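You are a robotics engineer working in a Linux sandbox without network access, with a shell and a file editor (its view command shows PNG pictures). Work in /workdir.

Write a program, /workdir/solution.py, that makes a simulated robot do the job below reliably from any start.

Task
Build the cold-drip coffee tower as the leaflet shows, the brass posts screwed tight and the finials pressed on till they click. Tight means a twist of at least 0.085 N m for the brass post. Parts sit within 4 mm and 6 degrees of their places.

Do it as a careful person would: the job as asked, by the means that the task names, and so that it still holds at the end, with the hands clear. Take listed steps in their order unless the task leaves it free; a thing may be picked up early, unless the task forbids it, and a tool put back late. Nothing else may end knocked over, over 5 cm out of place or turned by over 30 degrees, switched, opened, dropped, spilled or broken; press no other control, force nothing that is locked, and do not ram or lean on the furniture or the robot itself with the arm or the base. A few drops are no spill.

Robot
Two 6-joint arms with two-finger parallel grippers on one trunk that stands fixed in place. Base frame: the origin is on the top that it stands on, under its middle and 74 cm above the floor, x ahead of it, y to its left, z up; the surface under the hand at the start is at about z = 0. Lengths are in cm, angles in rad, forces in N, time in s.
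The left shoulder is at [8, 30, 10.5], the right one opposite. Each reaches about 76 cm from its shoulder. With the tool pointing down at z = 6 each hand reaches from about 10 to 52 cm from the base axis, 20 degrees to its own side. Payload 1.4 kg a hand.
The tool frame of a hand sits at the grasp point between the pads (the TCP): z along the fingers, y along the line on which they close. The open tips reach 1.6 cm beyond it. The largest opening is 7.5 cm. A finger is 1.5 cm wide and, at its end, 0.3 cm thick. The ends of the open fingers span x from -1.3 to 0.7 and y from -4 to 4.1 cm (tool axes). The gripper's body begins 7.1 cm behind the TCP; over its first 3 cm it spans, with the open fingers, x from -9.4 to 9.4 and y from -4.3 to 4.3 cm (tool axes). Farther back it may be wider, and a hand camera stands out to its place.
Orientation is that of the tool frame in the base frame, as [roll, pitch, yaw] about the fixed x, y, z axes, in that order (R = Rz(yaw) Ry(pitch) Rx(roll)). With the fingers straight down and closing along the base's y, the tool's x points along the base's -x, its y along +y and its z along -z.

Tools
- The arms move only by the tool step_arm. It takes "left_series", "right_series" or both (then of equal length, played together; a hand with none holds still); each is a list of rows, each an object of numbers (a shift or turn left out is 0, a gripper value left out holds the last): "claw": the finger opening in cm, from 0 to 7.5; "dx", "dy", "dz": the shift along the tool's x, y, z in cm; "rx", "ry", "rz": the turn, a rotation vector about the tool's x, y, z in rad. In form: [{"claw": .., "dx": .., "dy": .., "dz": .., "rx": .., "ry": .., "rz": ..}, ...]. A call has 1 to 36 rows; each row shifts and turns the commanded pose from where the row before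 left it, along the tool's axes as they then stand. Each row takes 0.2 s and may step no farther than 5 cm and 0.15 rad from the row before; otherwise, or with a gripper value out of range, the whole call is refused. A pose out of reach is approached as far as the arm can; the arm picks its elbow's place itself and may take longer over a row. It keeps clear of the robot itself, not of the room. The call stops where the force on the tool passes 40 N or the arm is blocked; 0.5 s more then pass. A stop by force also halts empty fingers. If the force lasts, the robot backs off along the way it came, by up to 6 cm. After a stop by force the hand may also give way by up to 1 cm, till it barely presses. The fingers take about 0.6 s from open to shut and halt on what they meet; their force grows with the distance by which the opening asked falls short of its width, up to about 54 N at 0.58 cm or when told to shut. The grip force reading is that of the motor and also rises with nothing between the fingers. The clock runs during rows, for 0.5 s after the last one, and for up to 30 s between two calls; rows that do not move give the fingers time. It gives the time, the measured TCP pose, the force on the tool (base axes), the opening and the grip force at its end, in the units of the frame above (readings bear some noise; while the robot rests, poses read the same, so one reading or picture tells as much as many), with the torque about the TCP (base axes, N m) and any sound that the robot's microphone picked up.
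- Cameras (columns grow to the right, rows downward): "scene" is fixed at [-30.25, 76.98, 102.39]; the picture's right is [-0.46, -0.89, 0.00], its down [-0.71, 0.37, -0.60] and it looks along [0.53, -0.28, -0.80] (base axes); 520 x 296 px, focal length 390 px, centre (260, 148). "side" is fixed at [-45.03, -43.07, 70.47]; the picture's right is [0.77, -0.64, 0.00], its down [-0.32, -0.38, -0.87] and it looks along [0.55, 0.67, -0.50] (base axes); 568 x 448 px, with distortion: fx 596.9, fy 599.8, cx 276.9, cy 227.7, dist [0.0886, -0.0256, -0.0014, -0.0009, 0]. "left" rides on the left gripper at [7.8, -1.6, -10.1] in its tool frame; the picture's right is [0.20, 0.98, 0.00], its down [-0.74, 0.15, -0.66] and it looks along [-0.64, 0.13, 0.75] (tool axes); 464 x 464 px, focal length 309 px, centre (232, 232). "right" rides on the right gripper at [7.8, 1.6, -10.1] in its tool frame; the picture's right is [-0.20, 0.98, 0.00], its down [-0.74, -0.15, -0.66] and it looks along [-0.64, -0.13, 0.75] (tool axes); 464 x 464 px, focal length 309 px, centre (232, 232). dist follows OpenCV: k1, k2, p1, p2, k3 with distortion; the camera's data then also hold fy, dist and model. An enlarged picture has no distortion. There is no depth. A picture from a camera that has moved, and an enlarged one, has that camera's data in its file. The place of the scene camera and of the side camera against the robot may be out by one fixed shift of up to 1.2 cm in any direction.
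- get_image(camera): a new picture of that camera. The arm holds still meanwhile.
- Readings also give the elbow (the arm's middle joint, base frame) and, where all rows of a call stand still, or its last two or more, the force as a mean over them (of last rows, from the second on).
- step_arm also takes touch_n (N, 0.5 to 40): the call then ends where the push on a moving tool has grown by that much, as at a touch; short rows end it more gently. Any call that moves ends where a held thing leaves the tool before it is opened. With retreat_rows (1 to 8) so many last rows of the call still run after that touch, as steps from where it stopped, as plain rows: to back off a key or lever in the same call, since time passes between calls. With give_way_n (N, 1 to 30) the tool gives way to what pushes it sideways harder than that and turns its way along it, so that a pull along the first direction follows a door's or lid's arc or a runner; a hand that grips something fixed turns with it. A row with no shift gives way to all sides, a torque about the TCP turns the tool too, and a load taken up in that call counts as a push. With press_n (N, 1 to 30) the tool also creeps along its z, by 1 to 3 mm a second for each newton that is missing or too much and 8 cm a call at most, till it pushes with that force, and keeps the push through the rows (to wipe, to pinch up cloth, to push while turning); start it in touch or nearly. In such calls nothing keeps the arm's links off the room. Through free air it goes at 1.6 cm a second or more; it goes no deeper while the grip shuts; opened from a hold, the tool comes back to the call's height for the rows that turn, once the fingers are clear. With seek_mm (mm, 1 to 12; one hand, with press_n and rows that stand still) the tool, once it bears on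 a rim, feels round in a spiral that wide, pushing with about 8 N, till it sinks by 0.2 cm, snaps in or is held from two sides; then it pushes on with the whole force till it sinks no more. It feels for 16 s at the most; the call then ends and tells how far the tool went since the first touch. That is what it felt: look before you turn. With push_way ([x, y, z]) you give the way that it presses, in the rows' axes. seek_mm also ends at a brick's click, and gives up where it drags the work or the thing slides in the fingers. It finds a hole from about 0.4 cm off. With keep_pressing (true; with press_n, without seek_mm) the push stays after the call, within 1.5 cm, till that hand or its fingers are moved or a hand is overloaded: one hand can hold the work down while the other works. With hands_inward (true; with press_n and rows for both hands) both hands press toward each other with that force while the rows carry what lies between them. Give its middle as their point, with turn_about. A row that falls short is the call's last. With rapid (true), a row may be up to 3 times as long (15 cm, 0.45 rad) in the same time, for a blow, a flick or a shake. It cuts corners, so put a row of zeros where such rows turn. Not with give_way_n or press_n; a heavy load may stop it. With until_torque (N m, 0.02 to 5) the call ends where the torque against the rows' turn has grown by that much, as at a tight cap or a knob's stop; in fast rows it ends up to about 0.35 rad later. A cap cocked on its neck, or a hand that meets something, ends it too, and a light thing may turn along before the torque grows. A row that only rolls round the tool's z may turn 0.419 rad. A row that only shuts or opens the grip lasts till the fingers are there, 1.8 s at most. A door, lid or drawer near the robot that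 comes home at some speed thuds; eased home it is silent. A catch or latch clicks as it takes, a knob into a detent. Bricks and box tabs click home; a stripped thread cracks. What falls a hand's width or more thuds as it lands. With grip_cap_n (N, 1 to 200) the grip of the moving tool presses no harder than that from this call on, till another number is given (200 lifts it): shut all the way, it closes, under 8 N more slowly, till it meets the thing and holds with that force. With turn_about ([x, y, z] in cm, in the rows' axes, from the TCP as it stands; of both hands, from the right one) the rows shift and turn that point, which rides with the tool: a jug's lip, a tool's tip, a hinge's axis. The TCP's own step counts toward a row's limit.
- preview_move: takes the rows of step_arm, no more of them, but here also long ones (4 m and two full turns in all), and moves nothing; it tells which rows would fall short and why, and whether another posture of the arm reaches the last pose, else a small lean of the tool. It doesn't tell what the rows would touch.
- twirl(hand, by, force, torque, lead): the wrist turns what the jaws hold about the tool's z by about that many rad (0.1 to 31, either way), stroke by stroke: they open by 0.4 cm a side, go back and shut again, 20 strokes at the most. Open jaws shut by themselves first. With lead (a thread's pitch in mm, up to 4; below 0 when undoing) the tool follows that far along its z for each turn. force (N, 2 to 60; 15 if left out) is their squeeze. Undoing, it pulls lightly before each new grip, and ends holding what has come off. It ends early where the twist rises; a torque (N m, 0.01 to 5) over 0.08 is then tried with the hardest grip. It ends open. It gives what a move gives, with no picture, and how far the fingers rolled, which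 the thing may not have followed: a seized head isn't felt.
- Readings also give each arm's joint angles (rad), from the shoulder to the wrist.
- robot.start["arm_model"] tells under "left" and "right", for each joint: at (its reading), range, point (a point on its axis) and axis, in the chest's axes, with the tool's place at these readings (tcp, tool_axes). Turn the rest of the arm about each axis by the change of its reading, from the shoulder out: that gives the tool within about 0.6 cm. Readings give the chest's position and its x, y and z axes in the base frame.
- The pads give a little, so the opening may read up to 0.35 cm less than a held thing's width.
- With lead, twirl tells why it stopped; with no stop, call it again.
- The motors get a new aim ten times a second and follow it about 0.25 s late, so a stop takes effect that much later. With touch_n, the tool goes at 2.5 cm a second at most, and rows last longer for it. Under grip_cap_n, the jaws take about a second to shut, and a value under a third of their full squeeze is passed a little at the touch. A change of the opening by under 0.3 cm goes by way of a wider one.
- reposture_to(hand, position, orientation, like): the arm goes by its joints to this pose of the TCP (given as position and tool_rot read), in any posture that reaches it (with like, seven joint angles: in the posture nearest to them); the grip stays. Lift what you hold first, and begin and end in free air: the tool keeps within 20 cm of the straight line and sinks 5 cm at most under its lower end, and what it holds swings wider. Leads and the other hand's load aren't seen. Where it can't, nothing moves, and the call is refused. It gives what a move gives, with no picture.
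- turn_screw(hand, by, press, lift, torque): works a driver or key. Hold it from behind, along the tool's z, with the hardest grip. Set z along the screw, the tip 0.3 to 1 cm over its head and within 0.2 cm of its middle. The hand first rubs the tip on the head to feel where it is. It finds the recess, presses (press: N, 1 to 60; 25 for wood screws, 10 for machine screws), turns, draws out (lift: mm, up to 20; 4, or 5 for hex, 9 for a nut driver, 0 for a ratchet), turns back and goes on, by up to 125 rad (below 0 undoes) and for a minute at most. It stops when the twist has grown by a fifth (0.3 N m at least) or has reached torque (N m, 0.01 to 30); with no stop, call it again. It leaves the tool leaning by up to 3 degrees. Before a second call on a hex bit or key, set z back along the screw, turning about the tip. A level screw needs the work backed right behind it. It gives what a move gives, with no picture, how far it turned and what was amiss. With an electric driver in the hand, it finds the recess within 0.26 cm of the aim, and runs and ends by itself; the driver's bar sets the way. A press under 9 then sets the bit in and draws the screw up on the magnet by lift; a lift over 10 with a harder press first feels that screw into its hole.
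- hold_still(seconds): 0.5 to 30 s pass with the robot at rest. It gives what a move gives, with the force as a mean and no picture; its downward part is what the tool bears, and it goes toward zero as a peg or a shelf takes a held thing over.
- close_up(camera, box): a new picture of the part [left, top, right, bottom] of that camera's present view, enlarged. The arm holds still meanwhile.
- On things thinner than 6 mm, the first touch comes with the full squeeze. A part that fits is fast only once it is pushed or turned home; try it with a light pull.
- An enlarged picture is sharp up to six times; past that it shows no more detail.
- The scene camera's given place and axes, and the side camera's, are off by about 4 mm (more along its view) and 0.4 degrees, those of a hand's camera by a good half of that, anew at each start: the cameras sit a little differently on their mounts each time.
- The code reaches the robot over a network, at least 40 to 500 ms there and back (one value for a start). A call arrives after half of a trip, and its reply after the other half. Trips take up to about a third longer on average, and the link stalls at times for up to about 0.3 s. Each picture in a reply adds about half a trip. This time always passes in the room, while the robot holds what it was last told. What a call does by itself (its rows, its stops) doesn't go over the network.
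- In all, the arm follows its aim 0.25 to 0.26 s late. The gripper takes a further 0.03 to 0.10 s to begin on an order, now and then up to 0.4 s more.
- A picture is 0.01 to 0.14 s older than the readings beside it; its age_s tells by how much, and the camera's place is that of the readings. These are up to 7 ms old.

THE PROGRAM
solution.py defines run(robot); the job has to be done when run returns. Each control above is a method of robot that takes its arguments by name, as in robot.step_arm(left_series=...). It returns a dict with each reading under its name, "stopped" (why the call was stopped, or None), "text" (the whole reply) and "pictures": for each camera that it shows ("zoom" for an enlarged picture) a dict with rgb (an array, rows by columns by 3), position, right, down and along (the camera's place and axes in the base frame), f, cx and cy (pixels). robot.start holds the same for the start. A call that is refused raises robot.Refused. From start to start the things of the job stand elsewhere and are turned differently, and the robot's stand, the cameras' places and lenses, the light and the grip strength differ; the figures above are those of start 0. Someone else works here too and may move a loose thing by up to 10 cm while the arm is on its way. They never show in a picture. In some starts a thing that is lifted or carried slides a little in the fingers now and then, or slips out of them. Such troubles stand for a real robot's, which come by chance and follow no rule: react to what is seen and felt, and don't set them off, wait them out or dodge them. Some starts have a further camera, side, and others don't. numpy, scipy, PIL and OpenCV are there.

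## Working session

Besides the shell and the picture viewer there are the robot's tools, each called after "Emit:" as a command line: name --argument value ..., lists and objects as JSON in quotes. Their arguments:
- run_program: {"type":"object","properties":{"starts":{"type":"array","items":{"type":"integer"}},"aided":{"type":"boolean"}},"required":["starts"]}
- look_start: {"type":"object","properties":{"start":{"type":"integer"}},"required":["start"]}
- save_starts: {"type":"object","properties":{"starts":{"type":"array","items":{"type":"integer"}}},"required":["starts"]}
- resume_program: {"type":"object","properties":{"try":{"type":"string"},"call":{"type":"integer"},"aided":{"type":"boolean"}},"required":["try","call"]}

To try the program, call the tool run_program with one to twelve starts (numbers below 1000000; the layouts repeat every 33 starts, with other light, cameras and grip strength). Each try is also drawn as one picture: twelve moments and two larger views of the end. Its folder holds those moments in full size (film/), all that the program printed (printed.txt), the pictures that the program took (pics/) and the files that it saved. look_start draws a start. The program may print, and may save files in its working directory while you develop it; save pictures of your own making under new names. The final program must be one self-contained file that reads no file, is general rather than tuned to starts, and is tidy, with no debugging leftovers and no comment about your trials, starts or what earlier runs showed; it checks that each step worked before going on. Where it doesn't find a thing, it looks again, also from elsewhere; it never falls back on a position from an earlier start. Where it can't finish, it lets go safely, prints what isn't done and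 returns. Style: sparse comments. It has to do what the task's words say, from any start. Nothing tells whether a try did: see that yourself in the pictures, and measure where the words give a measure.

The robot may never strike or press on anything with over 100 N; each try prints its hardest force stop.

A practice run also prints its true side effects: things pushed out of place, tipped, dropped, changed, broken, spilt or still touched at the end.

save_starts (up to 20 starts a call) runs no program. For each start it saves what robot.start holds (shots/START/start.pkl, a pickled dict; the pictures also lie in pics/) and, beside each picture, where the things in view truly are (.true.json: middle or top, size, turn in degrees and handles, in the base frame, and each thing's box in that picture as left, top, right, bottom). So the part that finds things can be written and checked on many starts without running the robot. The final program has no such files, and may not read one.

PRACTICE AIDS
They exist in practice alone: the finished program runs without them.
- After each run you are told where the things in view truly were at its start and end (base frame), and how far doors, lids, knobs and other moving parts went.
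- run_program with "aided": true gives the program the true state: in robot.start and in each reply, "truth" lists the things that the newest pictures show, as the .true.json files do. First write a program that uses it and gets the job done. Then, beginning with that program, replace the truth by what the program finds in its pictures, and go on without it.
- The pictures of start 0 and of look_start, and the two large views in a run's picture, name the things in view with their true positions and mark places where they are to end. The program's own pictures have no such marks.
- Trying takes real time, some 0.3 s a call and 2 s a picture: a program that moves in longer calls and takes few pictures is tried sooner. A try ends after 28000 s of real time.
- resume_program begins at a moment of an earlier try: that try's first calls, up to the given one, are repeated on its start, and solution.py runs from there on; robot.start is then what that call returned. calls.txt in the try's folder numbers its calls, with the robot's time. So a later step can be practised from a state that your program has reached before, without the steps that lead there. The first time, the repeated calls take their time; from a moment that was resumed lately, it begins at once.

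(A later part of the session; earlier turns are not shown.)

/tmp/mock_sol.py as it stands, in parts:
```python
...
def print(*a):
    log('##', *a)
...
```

Emit:
run_program --starts '[453,454,455]' --aided false

```text
start 453: the program ran to its end; ended at 1144 s after 611 calls; force stops 0; side effects: none; picture: runs/044_start453/film.png
truly, at the start (base frame, cm): tall glass beaker middle [38.8, -0.2, 3.7], turned -173.0 degrees; beaker collar middle [37.7, -27.4, 0.9], turned 122.0 degrees; stemmed steel filter middle [31.6, -12.5, 1.9], turned 39.0 degrees; steel drip spreader middle [17.7, 15.0, 0.9], turned 122.0 degrees; wide water glass middle [17.0, -2.7, 3.6], turned 30.0 degrees; wooden water lid middle [18.3, -12.4, 0.9], turned -107.0 degrees; brass drip valve middle [28.3, 51.7, 5.8], turned -109.0 degrees; round deck middle [43.5, 38.4, 1.9], turned -93.0 degrees; round deck middle [44.5, 55.4, 1.9], turned -93.0 degrees; black post middle [19.9, 36.0, 6.3], turned -109.0 degrees; black post middle [21.7, 41.2, 6.3], turned -109.0 degrees; black post middle [23.5, 46.4, 6.3], turned -109.0 degrees; brass post middle [25.2, 34.2, 6.7], turned -109.0 degrees; brass finial middle [47.5, -4.0, 1.1], turned -95.0 degrees; brass post middle [27.0, 39.4, 6.7], turned -109.0 degrees; brass finial middle [23.8, 28.2, 1.1], turned 70.0 degrees
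truly, at the end (base frame, cm): beaker collar middle [36.5, 16.9, 8.8], turned 176.0 degrees; stemmed steel filter middle [36.3, 16.9, 14.9], turned 69.0 degrees; steel drip spreader middle [36.3, 16.9, 17.8], turned 122.0 degrees; wide water glass middle [36.3, 16.9, 24.4], turned 97.0 degrees; wooden water lid middle [36.3, 16.9, 28.2], turned -48.0 degrees; brass drip valve middle [36.4, 16.9, 25.8], turned -169.0 degrees; round deck middle [36.4, 16.9, 12.1], turned -90.0 degrees; round deck middle [36.4, 16.9, 21.9], turned 150.0 degrees; black post middle [33.7, 12.2, 18.1], turned 174.0 degrees; black post middle [42.0, 16.9, 18.1], turned 180.0 degrees; black post middle [33.7, 21.8, 18.1], turned -168.0 degrees; brass post middle [41.9, 16.9, 8.3], turned 116.0 degrees; brass finial middle [33.7, 21.8, 23.6], turned -118.0 degrees; brass post middle [33.7, 12.2, 8.3], turned -150.0 degrees; brass finial middle [33.7, 12.2, 23.6], turned 23.0 degrees; brass post middle [33.7, 21.7, 8.3], turned -150.0 degrees

start 454: the program ran to its end; ended at 1086 s after 638 calls; force stops 0; side effects: none; picture: runs/044_start454/film.png
truly, at the start (base frame, cm): tall glass beaker middle [45.2, 1.9, 3.7], turned 179.0 degrees; beaker collar middle [21.6, 21.4, 0.9], turned 172.0 degrees; narrow coffee glass middle [40.0, 13.2, 3.3], turned -94.0 degrees; stemmed steel filter middle [22.5, 0.4, 1.9], turned -11.0 degrees; steel drip spreader middle [24.3, 11.0, 0.9], turned -176.0 degrees; wide water glass middle [50.4, 19.6, 3.6], turned 86.0 degrees; wooden water lid middle [5.6, 9.2, 0.9], turned 15.0 degrees; brass drip valve middle [19.2, 59.0, 5.8], turned -58.0 degrees; round deck middle [43.7, 46.0, 1.9], turned -90.0 degrees;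 round deck middle [43.7, 63.0, 1.9], turned -90.0 degrees; black post middle [26.2, 42.7, 6.3], turned -58.0 degrees; black post middle [23.2, 47.3, 6.3], turned -58.0 degrees; black post middle [20.3, 52.0, 6.3], turned -58.0 degrees; brass post middle [30.9, 45.7, 6.7], turned -58.0 degrees; brass finial middle [15.2, 36.5, 1.1], turned 84.0 degrees; brass post middle [28.0, 50.3, 6.7], turned -58.0 degrees
truly, at the end (base frame, cm): tall glass beaker middle [36.4, 27.0, 4.9], turned -120.0 degrees; beaker collar middle [36.4, 27.0, 8.8], turned -129.0 degrees; narrow coffee glass middle [36.5, 26.9, 14.3], turned -63.0 degrees; stemmed steel filter middle [36.5, 26.8, 14.9], turned 18.0 degrees; steel drip spreader middle [36.4, 26.9, 17.8], turned -152.0 degrees; wide water glass middle [36.4, 26.9, 24.4], turned 32.0 degrees; wooden water lid middle [36.3, 26.9, 28.2], turned 141.0 degrees; brass drip valve middle [36.5, 26.9, 25.8], turned -127.0 degrees; round deck middle [36.4, 27.0, 12.1], turned -90.0 degrees; round deck middle [36.5, 26.9, 21.9], turned -90.0 degrees; black post middle [42.0, 27.0, 18.1], turned -90.0 degrees; black post middle [33.7, 22.2, 18.1], turned -126.0 degrees; black post middle [33.8, 31.7, 18.1], turned -97.0 degrees; brass post middle [41.9, 27.0, 8.3], turned -90.0 degrees; brass finial middle [33.8, 31.7, 23.6], turned 17.0 degrees; brass post middle [33.7, 22.2, 8.3], turned -114.0 degrees
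the beaker is not where it was; trying again

start 455: the program ran to its end; ended at 1098 s after 487 calls; force stops 0; side effects: none; picture: runs/044_start455/film.png
truly, at the start (base frame, cm): tall glass beaker middle [51.7, -40.0, 3.7], turned 72.0 degrees; beaker collar middle [6.0, -10.0, 0.9], turned 102.0 degrees; narrow coffee glass middle [45.3, -11.1, 3.3], turned 102.0 degrees; stemmed steel filter middle [31.4, -36.2, 1.9], turned 128.0 degrees; steel drip spreader middle [48.9, -25.9, 0.9], turned 149.0 degrees; wide water glass middle [37.4, -49.4, 3.6], turned -22.0 degrees; wooden water lid middle [18.1, -38.9, 0.9], turned -160.0 degrees; brass drip valve middle [24.1, 24.9, 5.8], turned -92.0 degrees; round deck middle [39.1, 9.3, 1.9], turned -89.0 degrees; round deck middle [38.9, 26.3, 1.9], turned -89.0 degrees; black post middle [20.7, 7.6, 6.3], turned -92.0 degrees; black post middle [20.9, 13.0, 6.3], turned -92.0 degrees; black post middle [21.1, 18.5, 6.3], turned -92.0 degrees; brass post middle [26.3, 7.3, 6.7], turned -92.0 degrees; brass post middle [26.5, 12.8, 6.7], turned -92.0 degrees; brass finial middle [14.3, -3.5, 1.1], turned -73.0 degrees
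truly, at the end (base frame, cm): tall glass beaker middle [51.7, -40.0, 3.7], turned 72.0 degrees; beaker collar middle [6.0, -10.0, 0.9], turned 102.0 degrees; narrow coffee glass middle [45.3, -11.1, 3.3], turned 102.0 degrees; stemmed steel filter middle [31.4, -36.2, 1.9], turned 128.0 degrees; steel drip spreader middle [48.9, -25.9, 0.9], turned 149.0 degrees; wide water glass middle [37.4, -49.4, 3.6], turned -22.0 degrees; wooden water lid middle [18.1, -38.9, 0.9], turned -160.0 degrees; brass drip valve middle [24.1, 24.9, 5.8], turned -92.0 degrees; round deck middle [39.1, 9.3, 1.9], turned -89.0 degrees; round deck middle [38.9, 26.3, 1.9], turned -89.0 degrees; black post middle [20.7, 7.6, 6.3], turned -92.0 degrees; black post middle [20.9, 13.0, 6.3], turned -92.0 degrees; black post middle [21.1, 18.5, 6.3], turned -92.0 degrees; brass post middle [37.0, -8.0, 8.3], turned -126.0 degrees; brass finial middle [14.3, -20.8, 1.1], turned -54.0 degrees; brass post middle [33.9, -5.8, 3.4], turned -77.0 degrees
the brass slipped out of the fingers; trying again
no way to carry the brass; trying again
the brass is not where it was; trying again
the brass is not where it was; trying again
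the brass is not where it was; trying again
the brass is not where it was; trying again
the brass is not found; trying again
Stopped: the brass is not found. Not done: brass, beaker, collar, deck, narrow, filter, spreader, black, black, black, deck, finial, finial, finial, wide, valve, lid.
```

View /workdir/runs/043_start443/film.png

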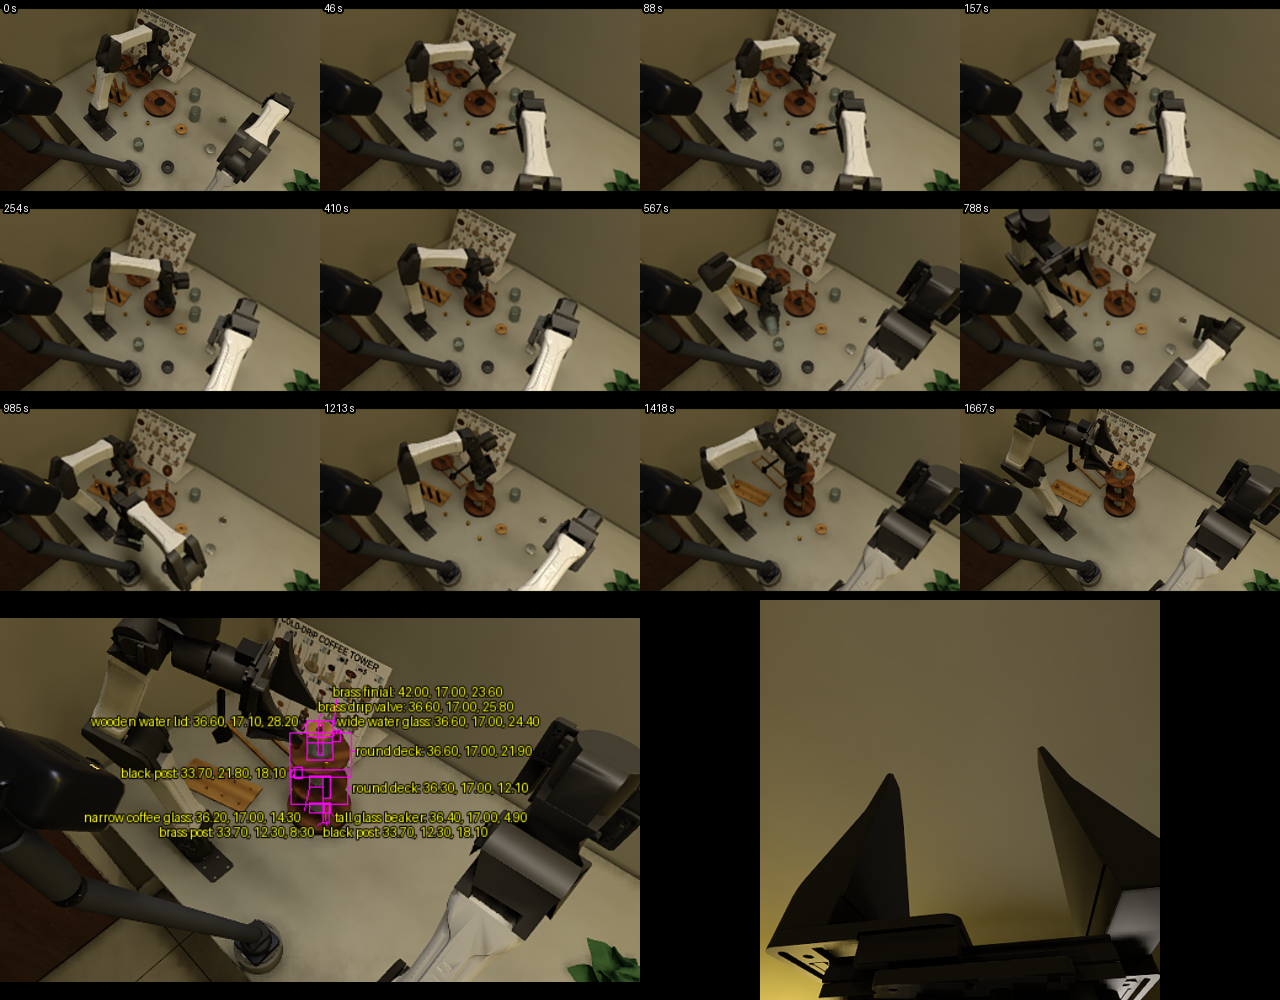

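```bash
cd /workdir && cmp solution.py final_043.py && echo same && python - <<'EOF'
import glob,cv2,numpy as np
ds=[d for d in sorted(glob.glob('runs/043_start*')+glob.glob('runs/044_start*')) if glob.glob(d+'/film/11_*')]
T=[]
for d in ds:
    im=cv2.imread(glob.glob(d+'/film/11_*')[0]); im=cv2.resize(im,(520,296))
    cv2.putText(im,d[-3:],(8,24),0,0.8,(255,255,255),2); T.append(im)
while len(T)%3: T.append(T[0]*0)
cv2.imwrite('my/ends_043.png',np.vstack([np.hstack(T[i:i+3]) for i in range(0,len(T),3)]))
print(len(ds))
ps=sorted(glob.glob('runs/044_start455/pics/*.png'));print(len(ps),ps[-3:])
sel=[ps[int(k)] for k in np.linspace(0.12*len(ps),len(ps)-1,12)]
T=[cv2.putText(cv2.resize(cv2.imread(p),(380,380)),p.split('/')[-1],(6,20),0,0.6,(255,255,255),2) for p in sel]
cv2.imwrite('my/fail_455.png',np.vstack([np.hstack(T[i:i+4]) for i in range(0,12,4)]))
EOF
```

```text
same
12
227 ['runs/044_start455/pics/534_left.png', 'runs/044_start455/pics/536_left.png', 'runs/044_start455/pics/538_right.png']
```

View /workdir/my/ends_043.png

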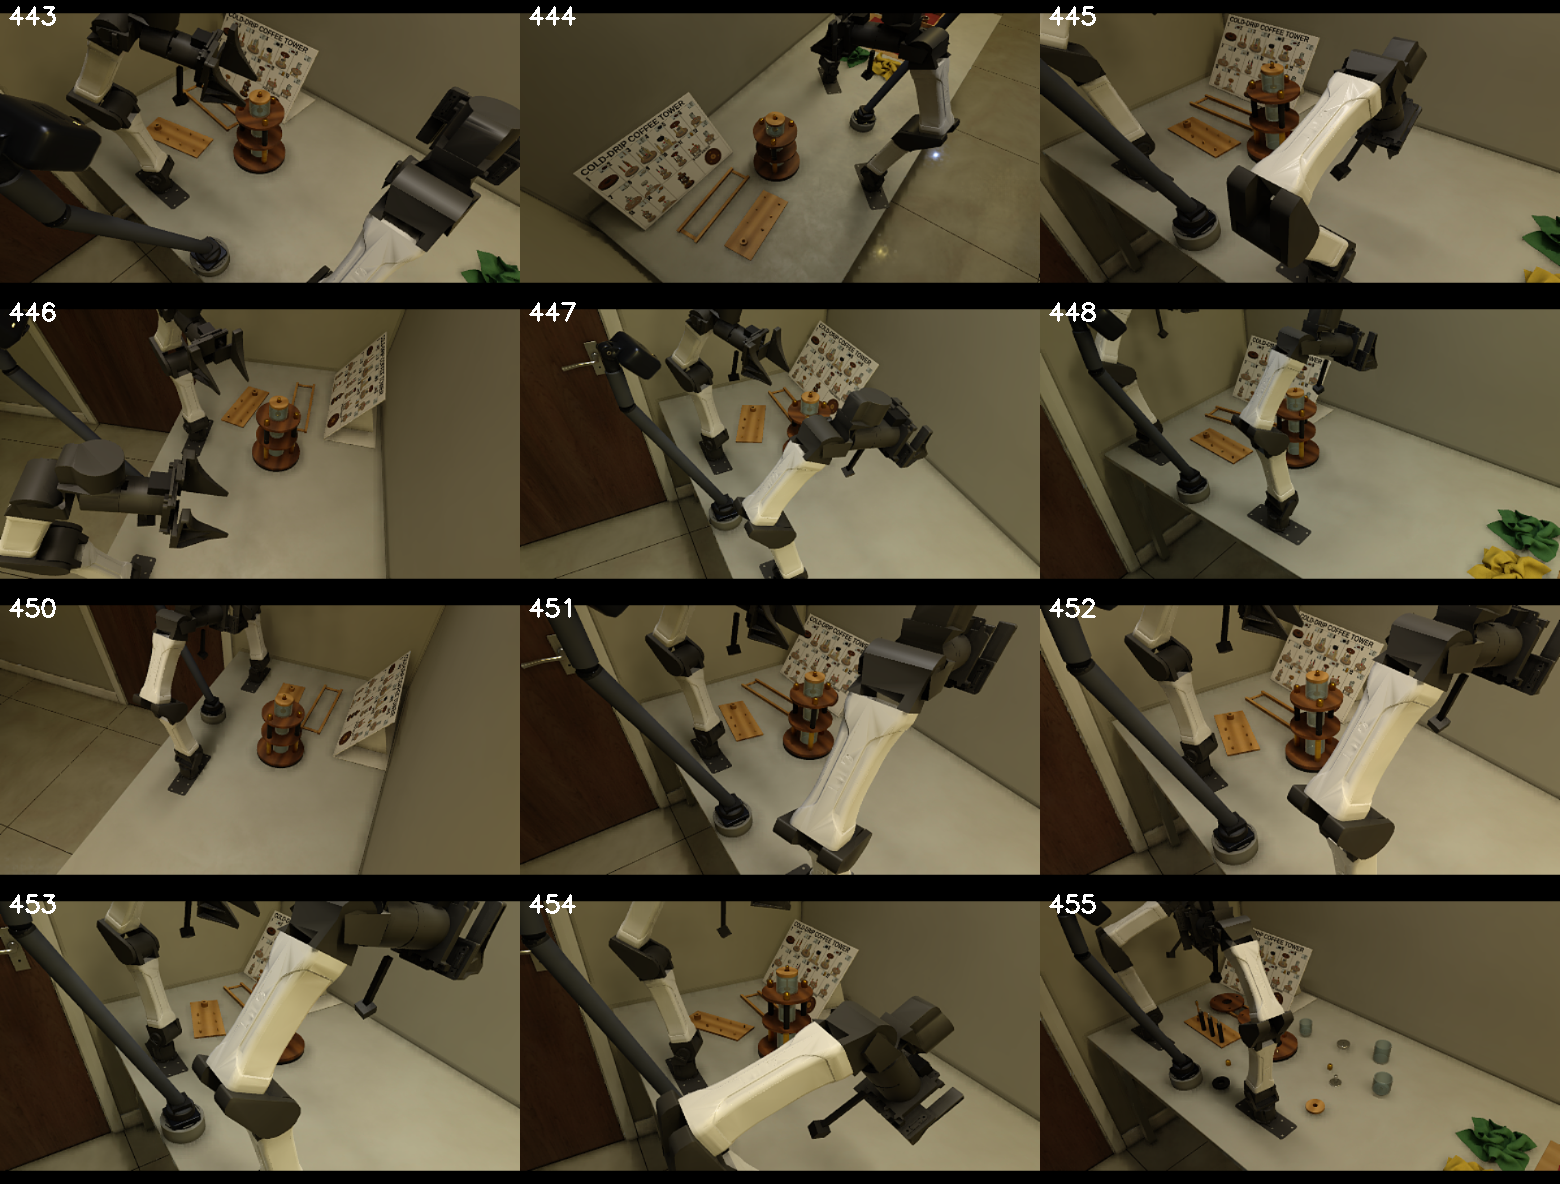

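View /workdir/my/fail_455.png

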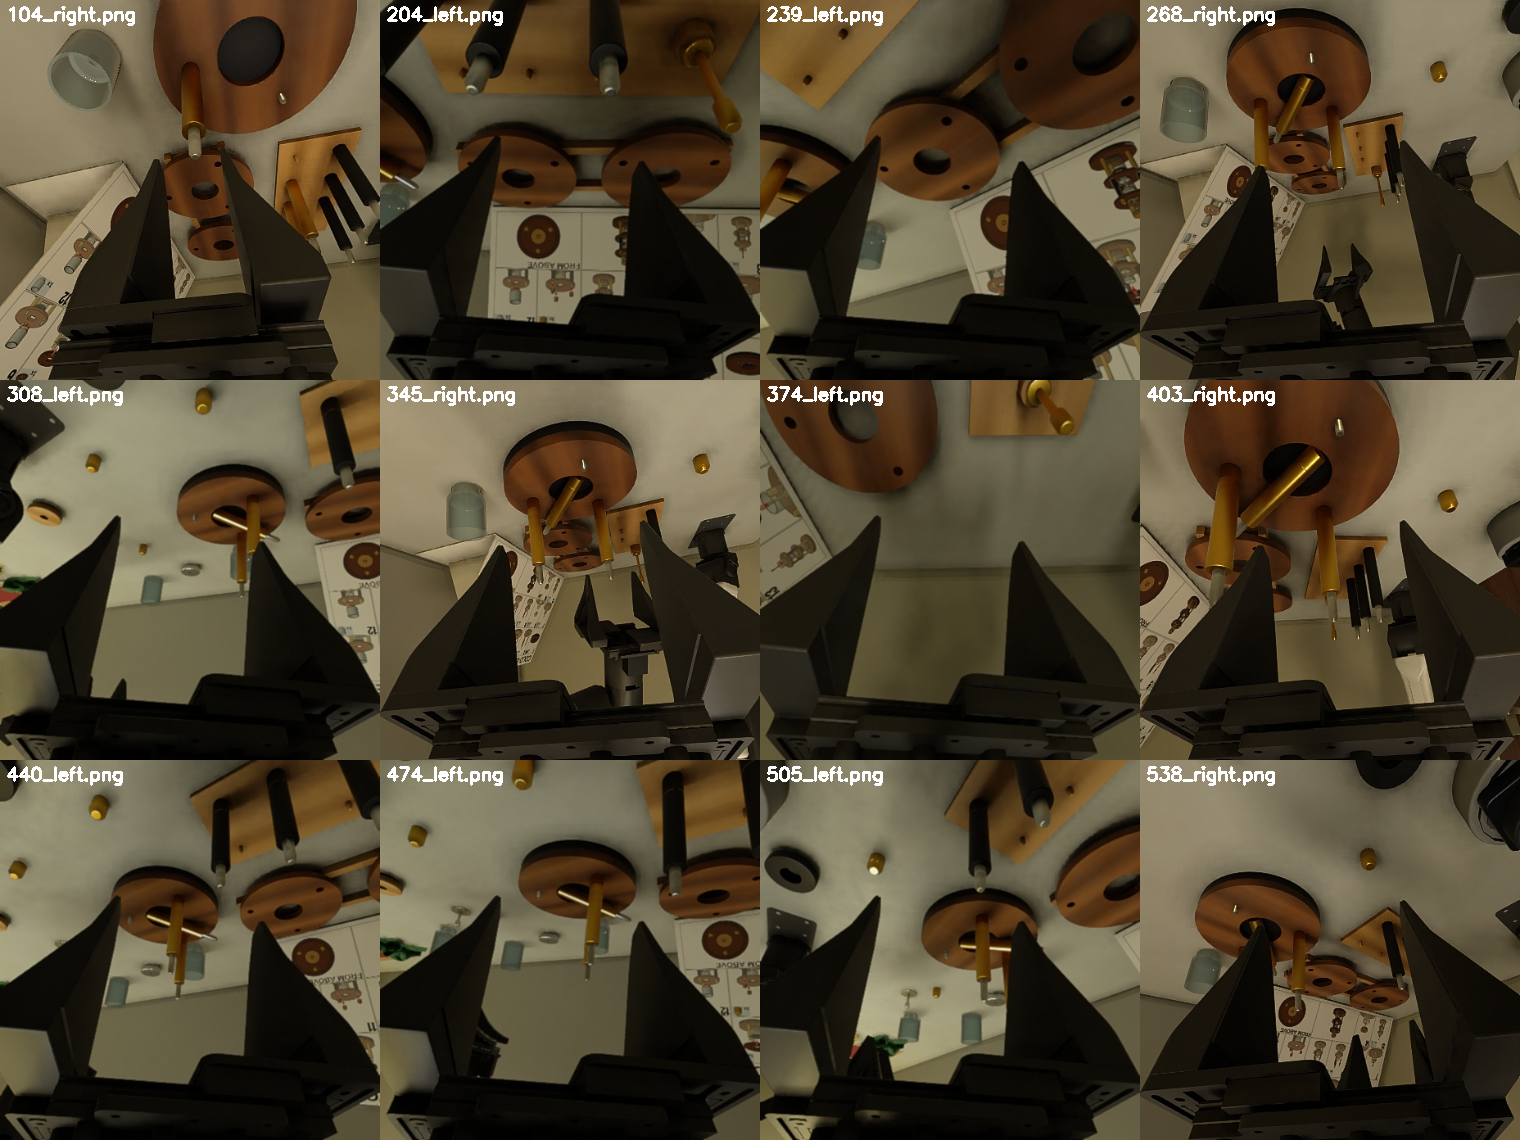

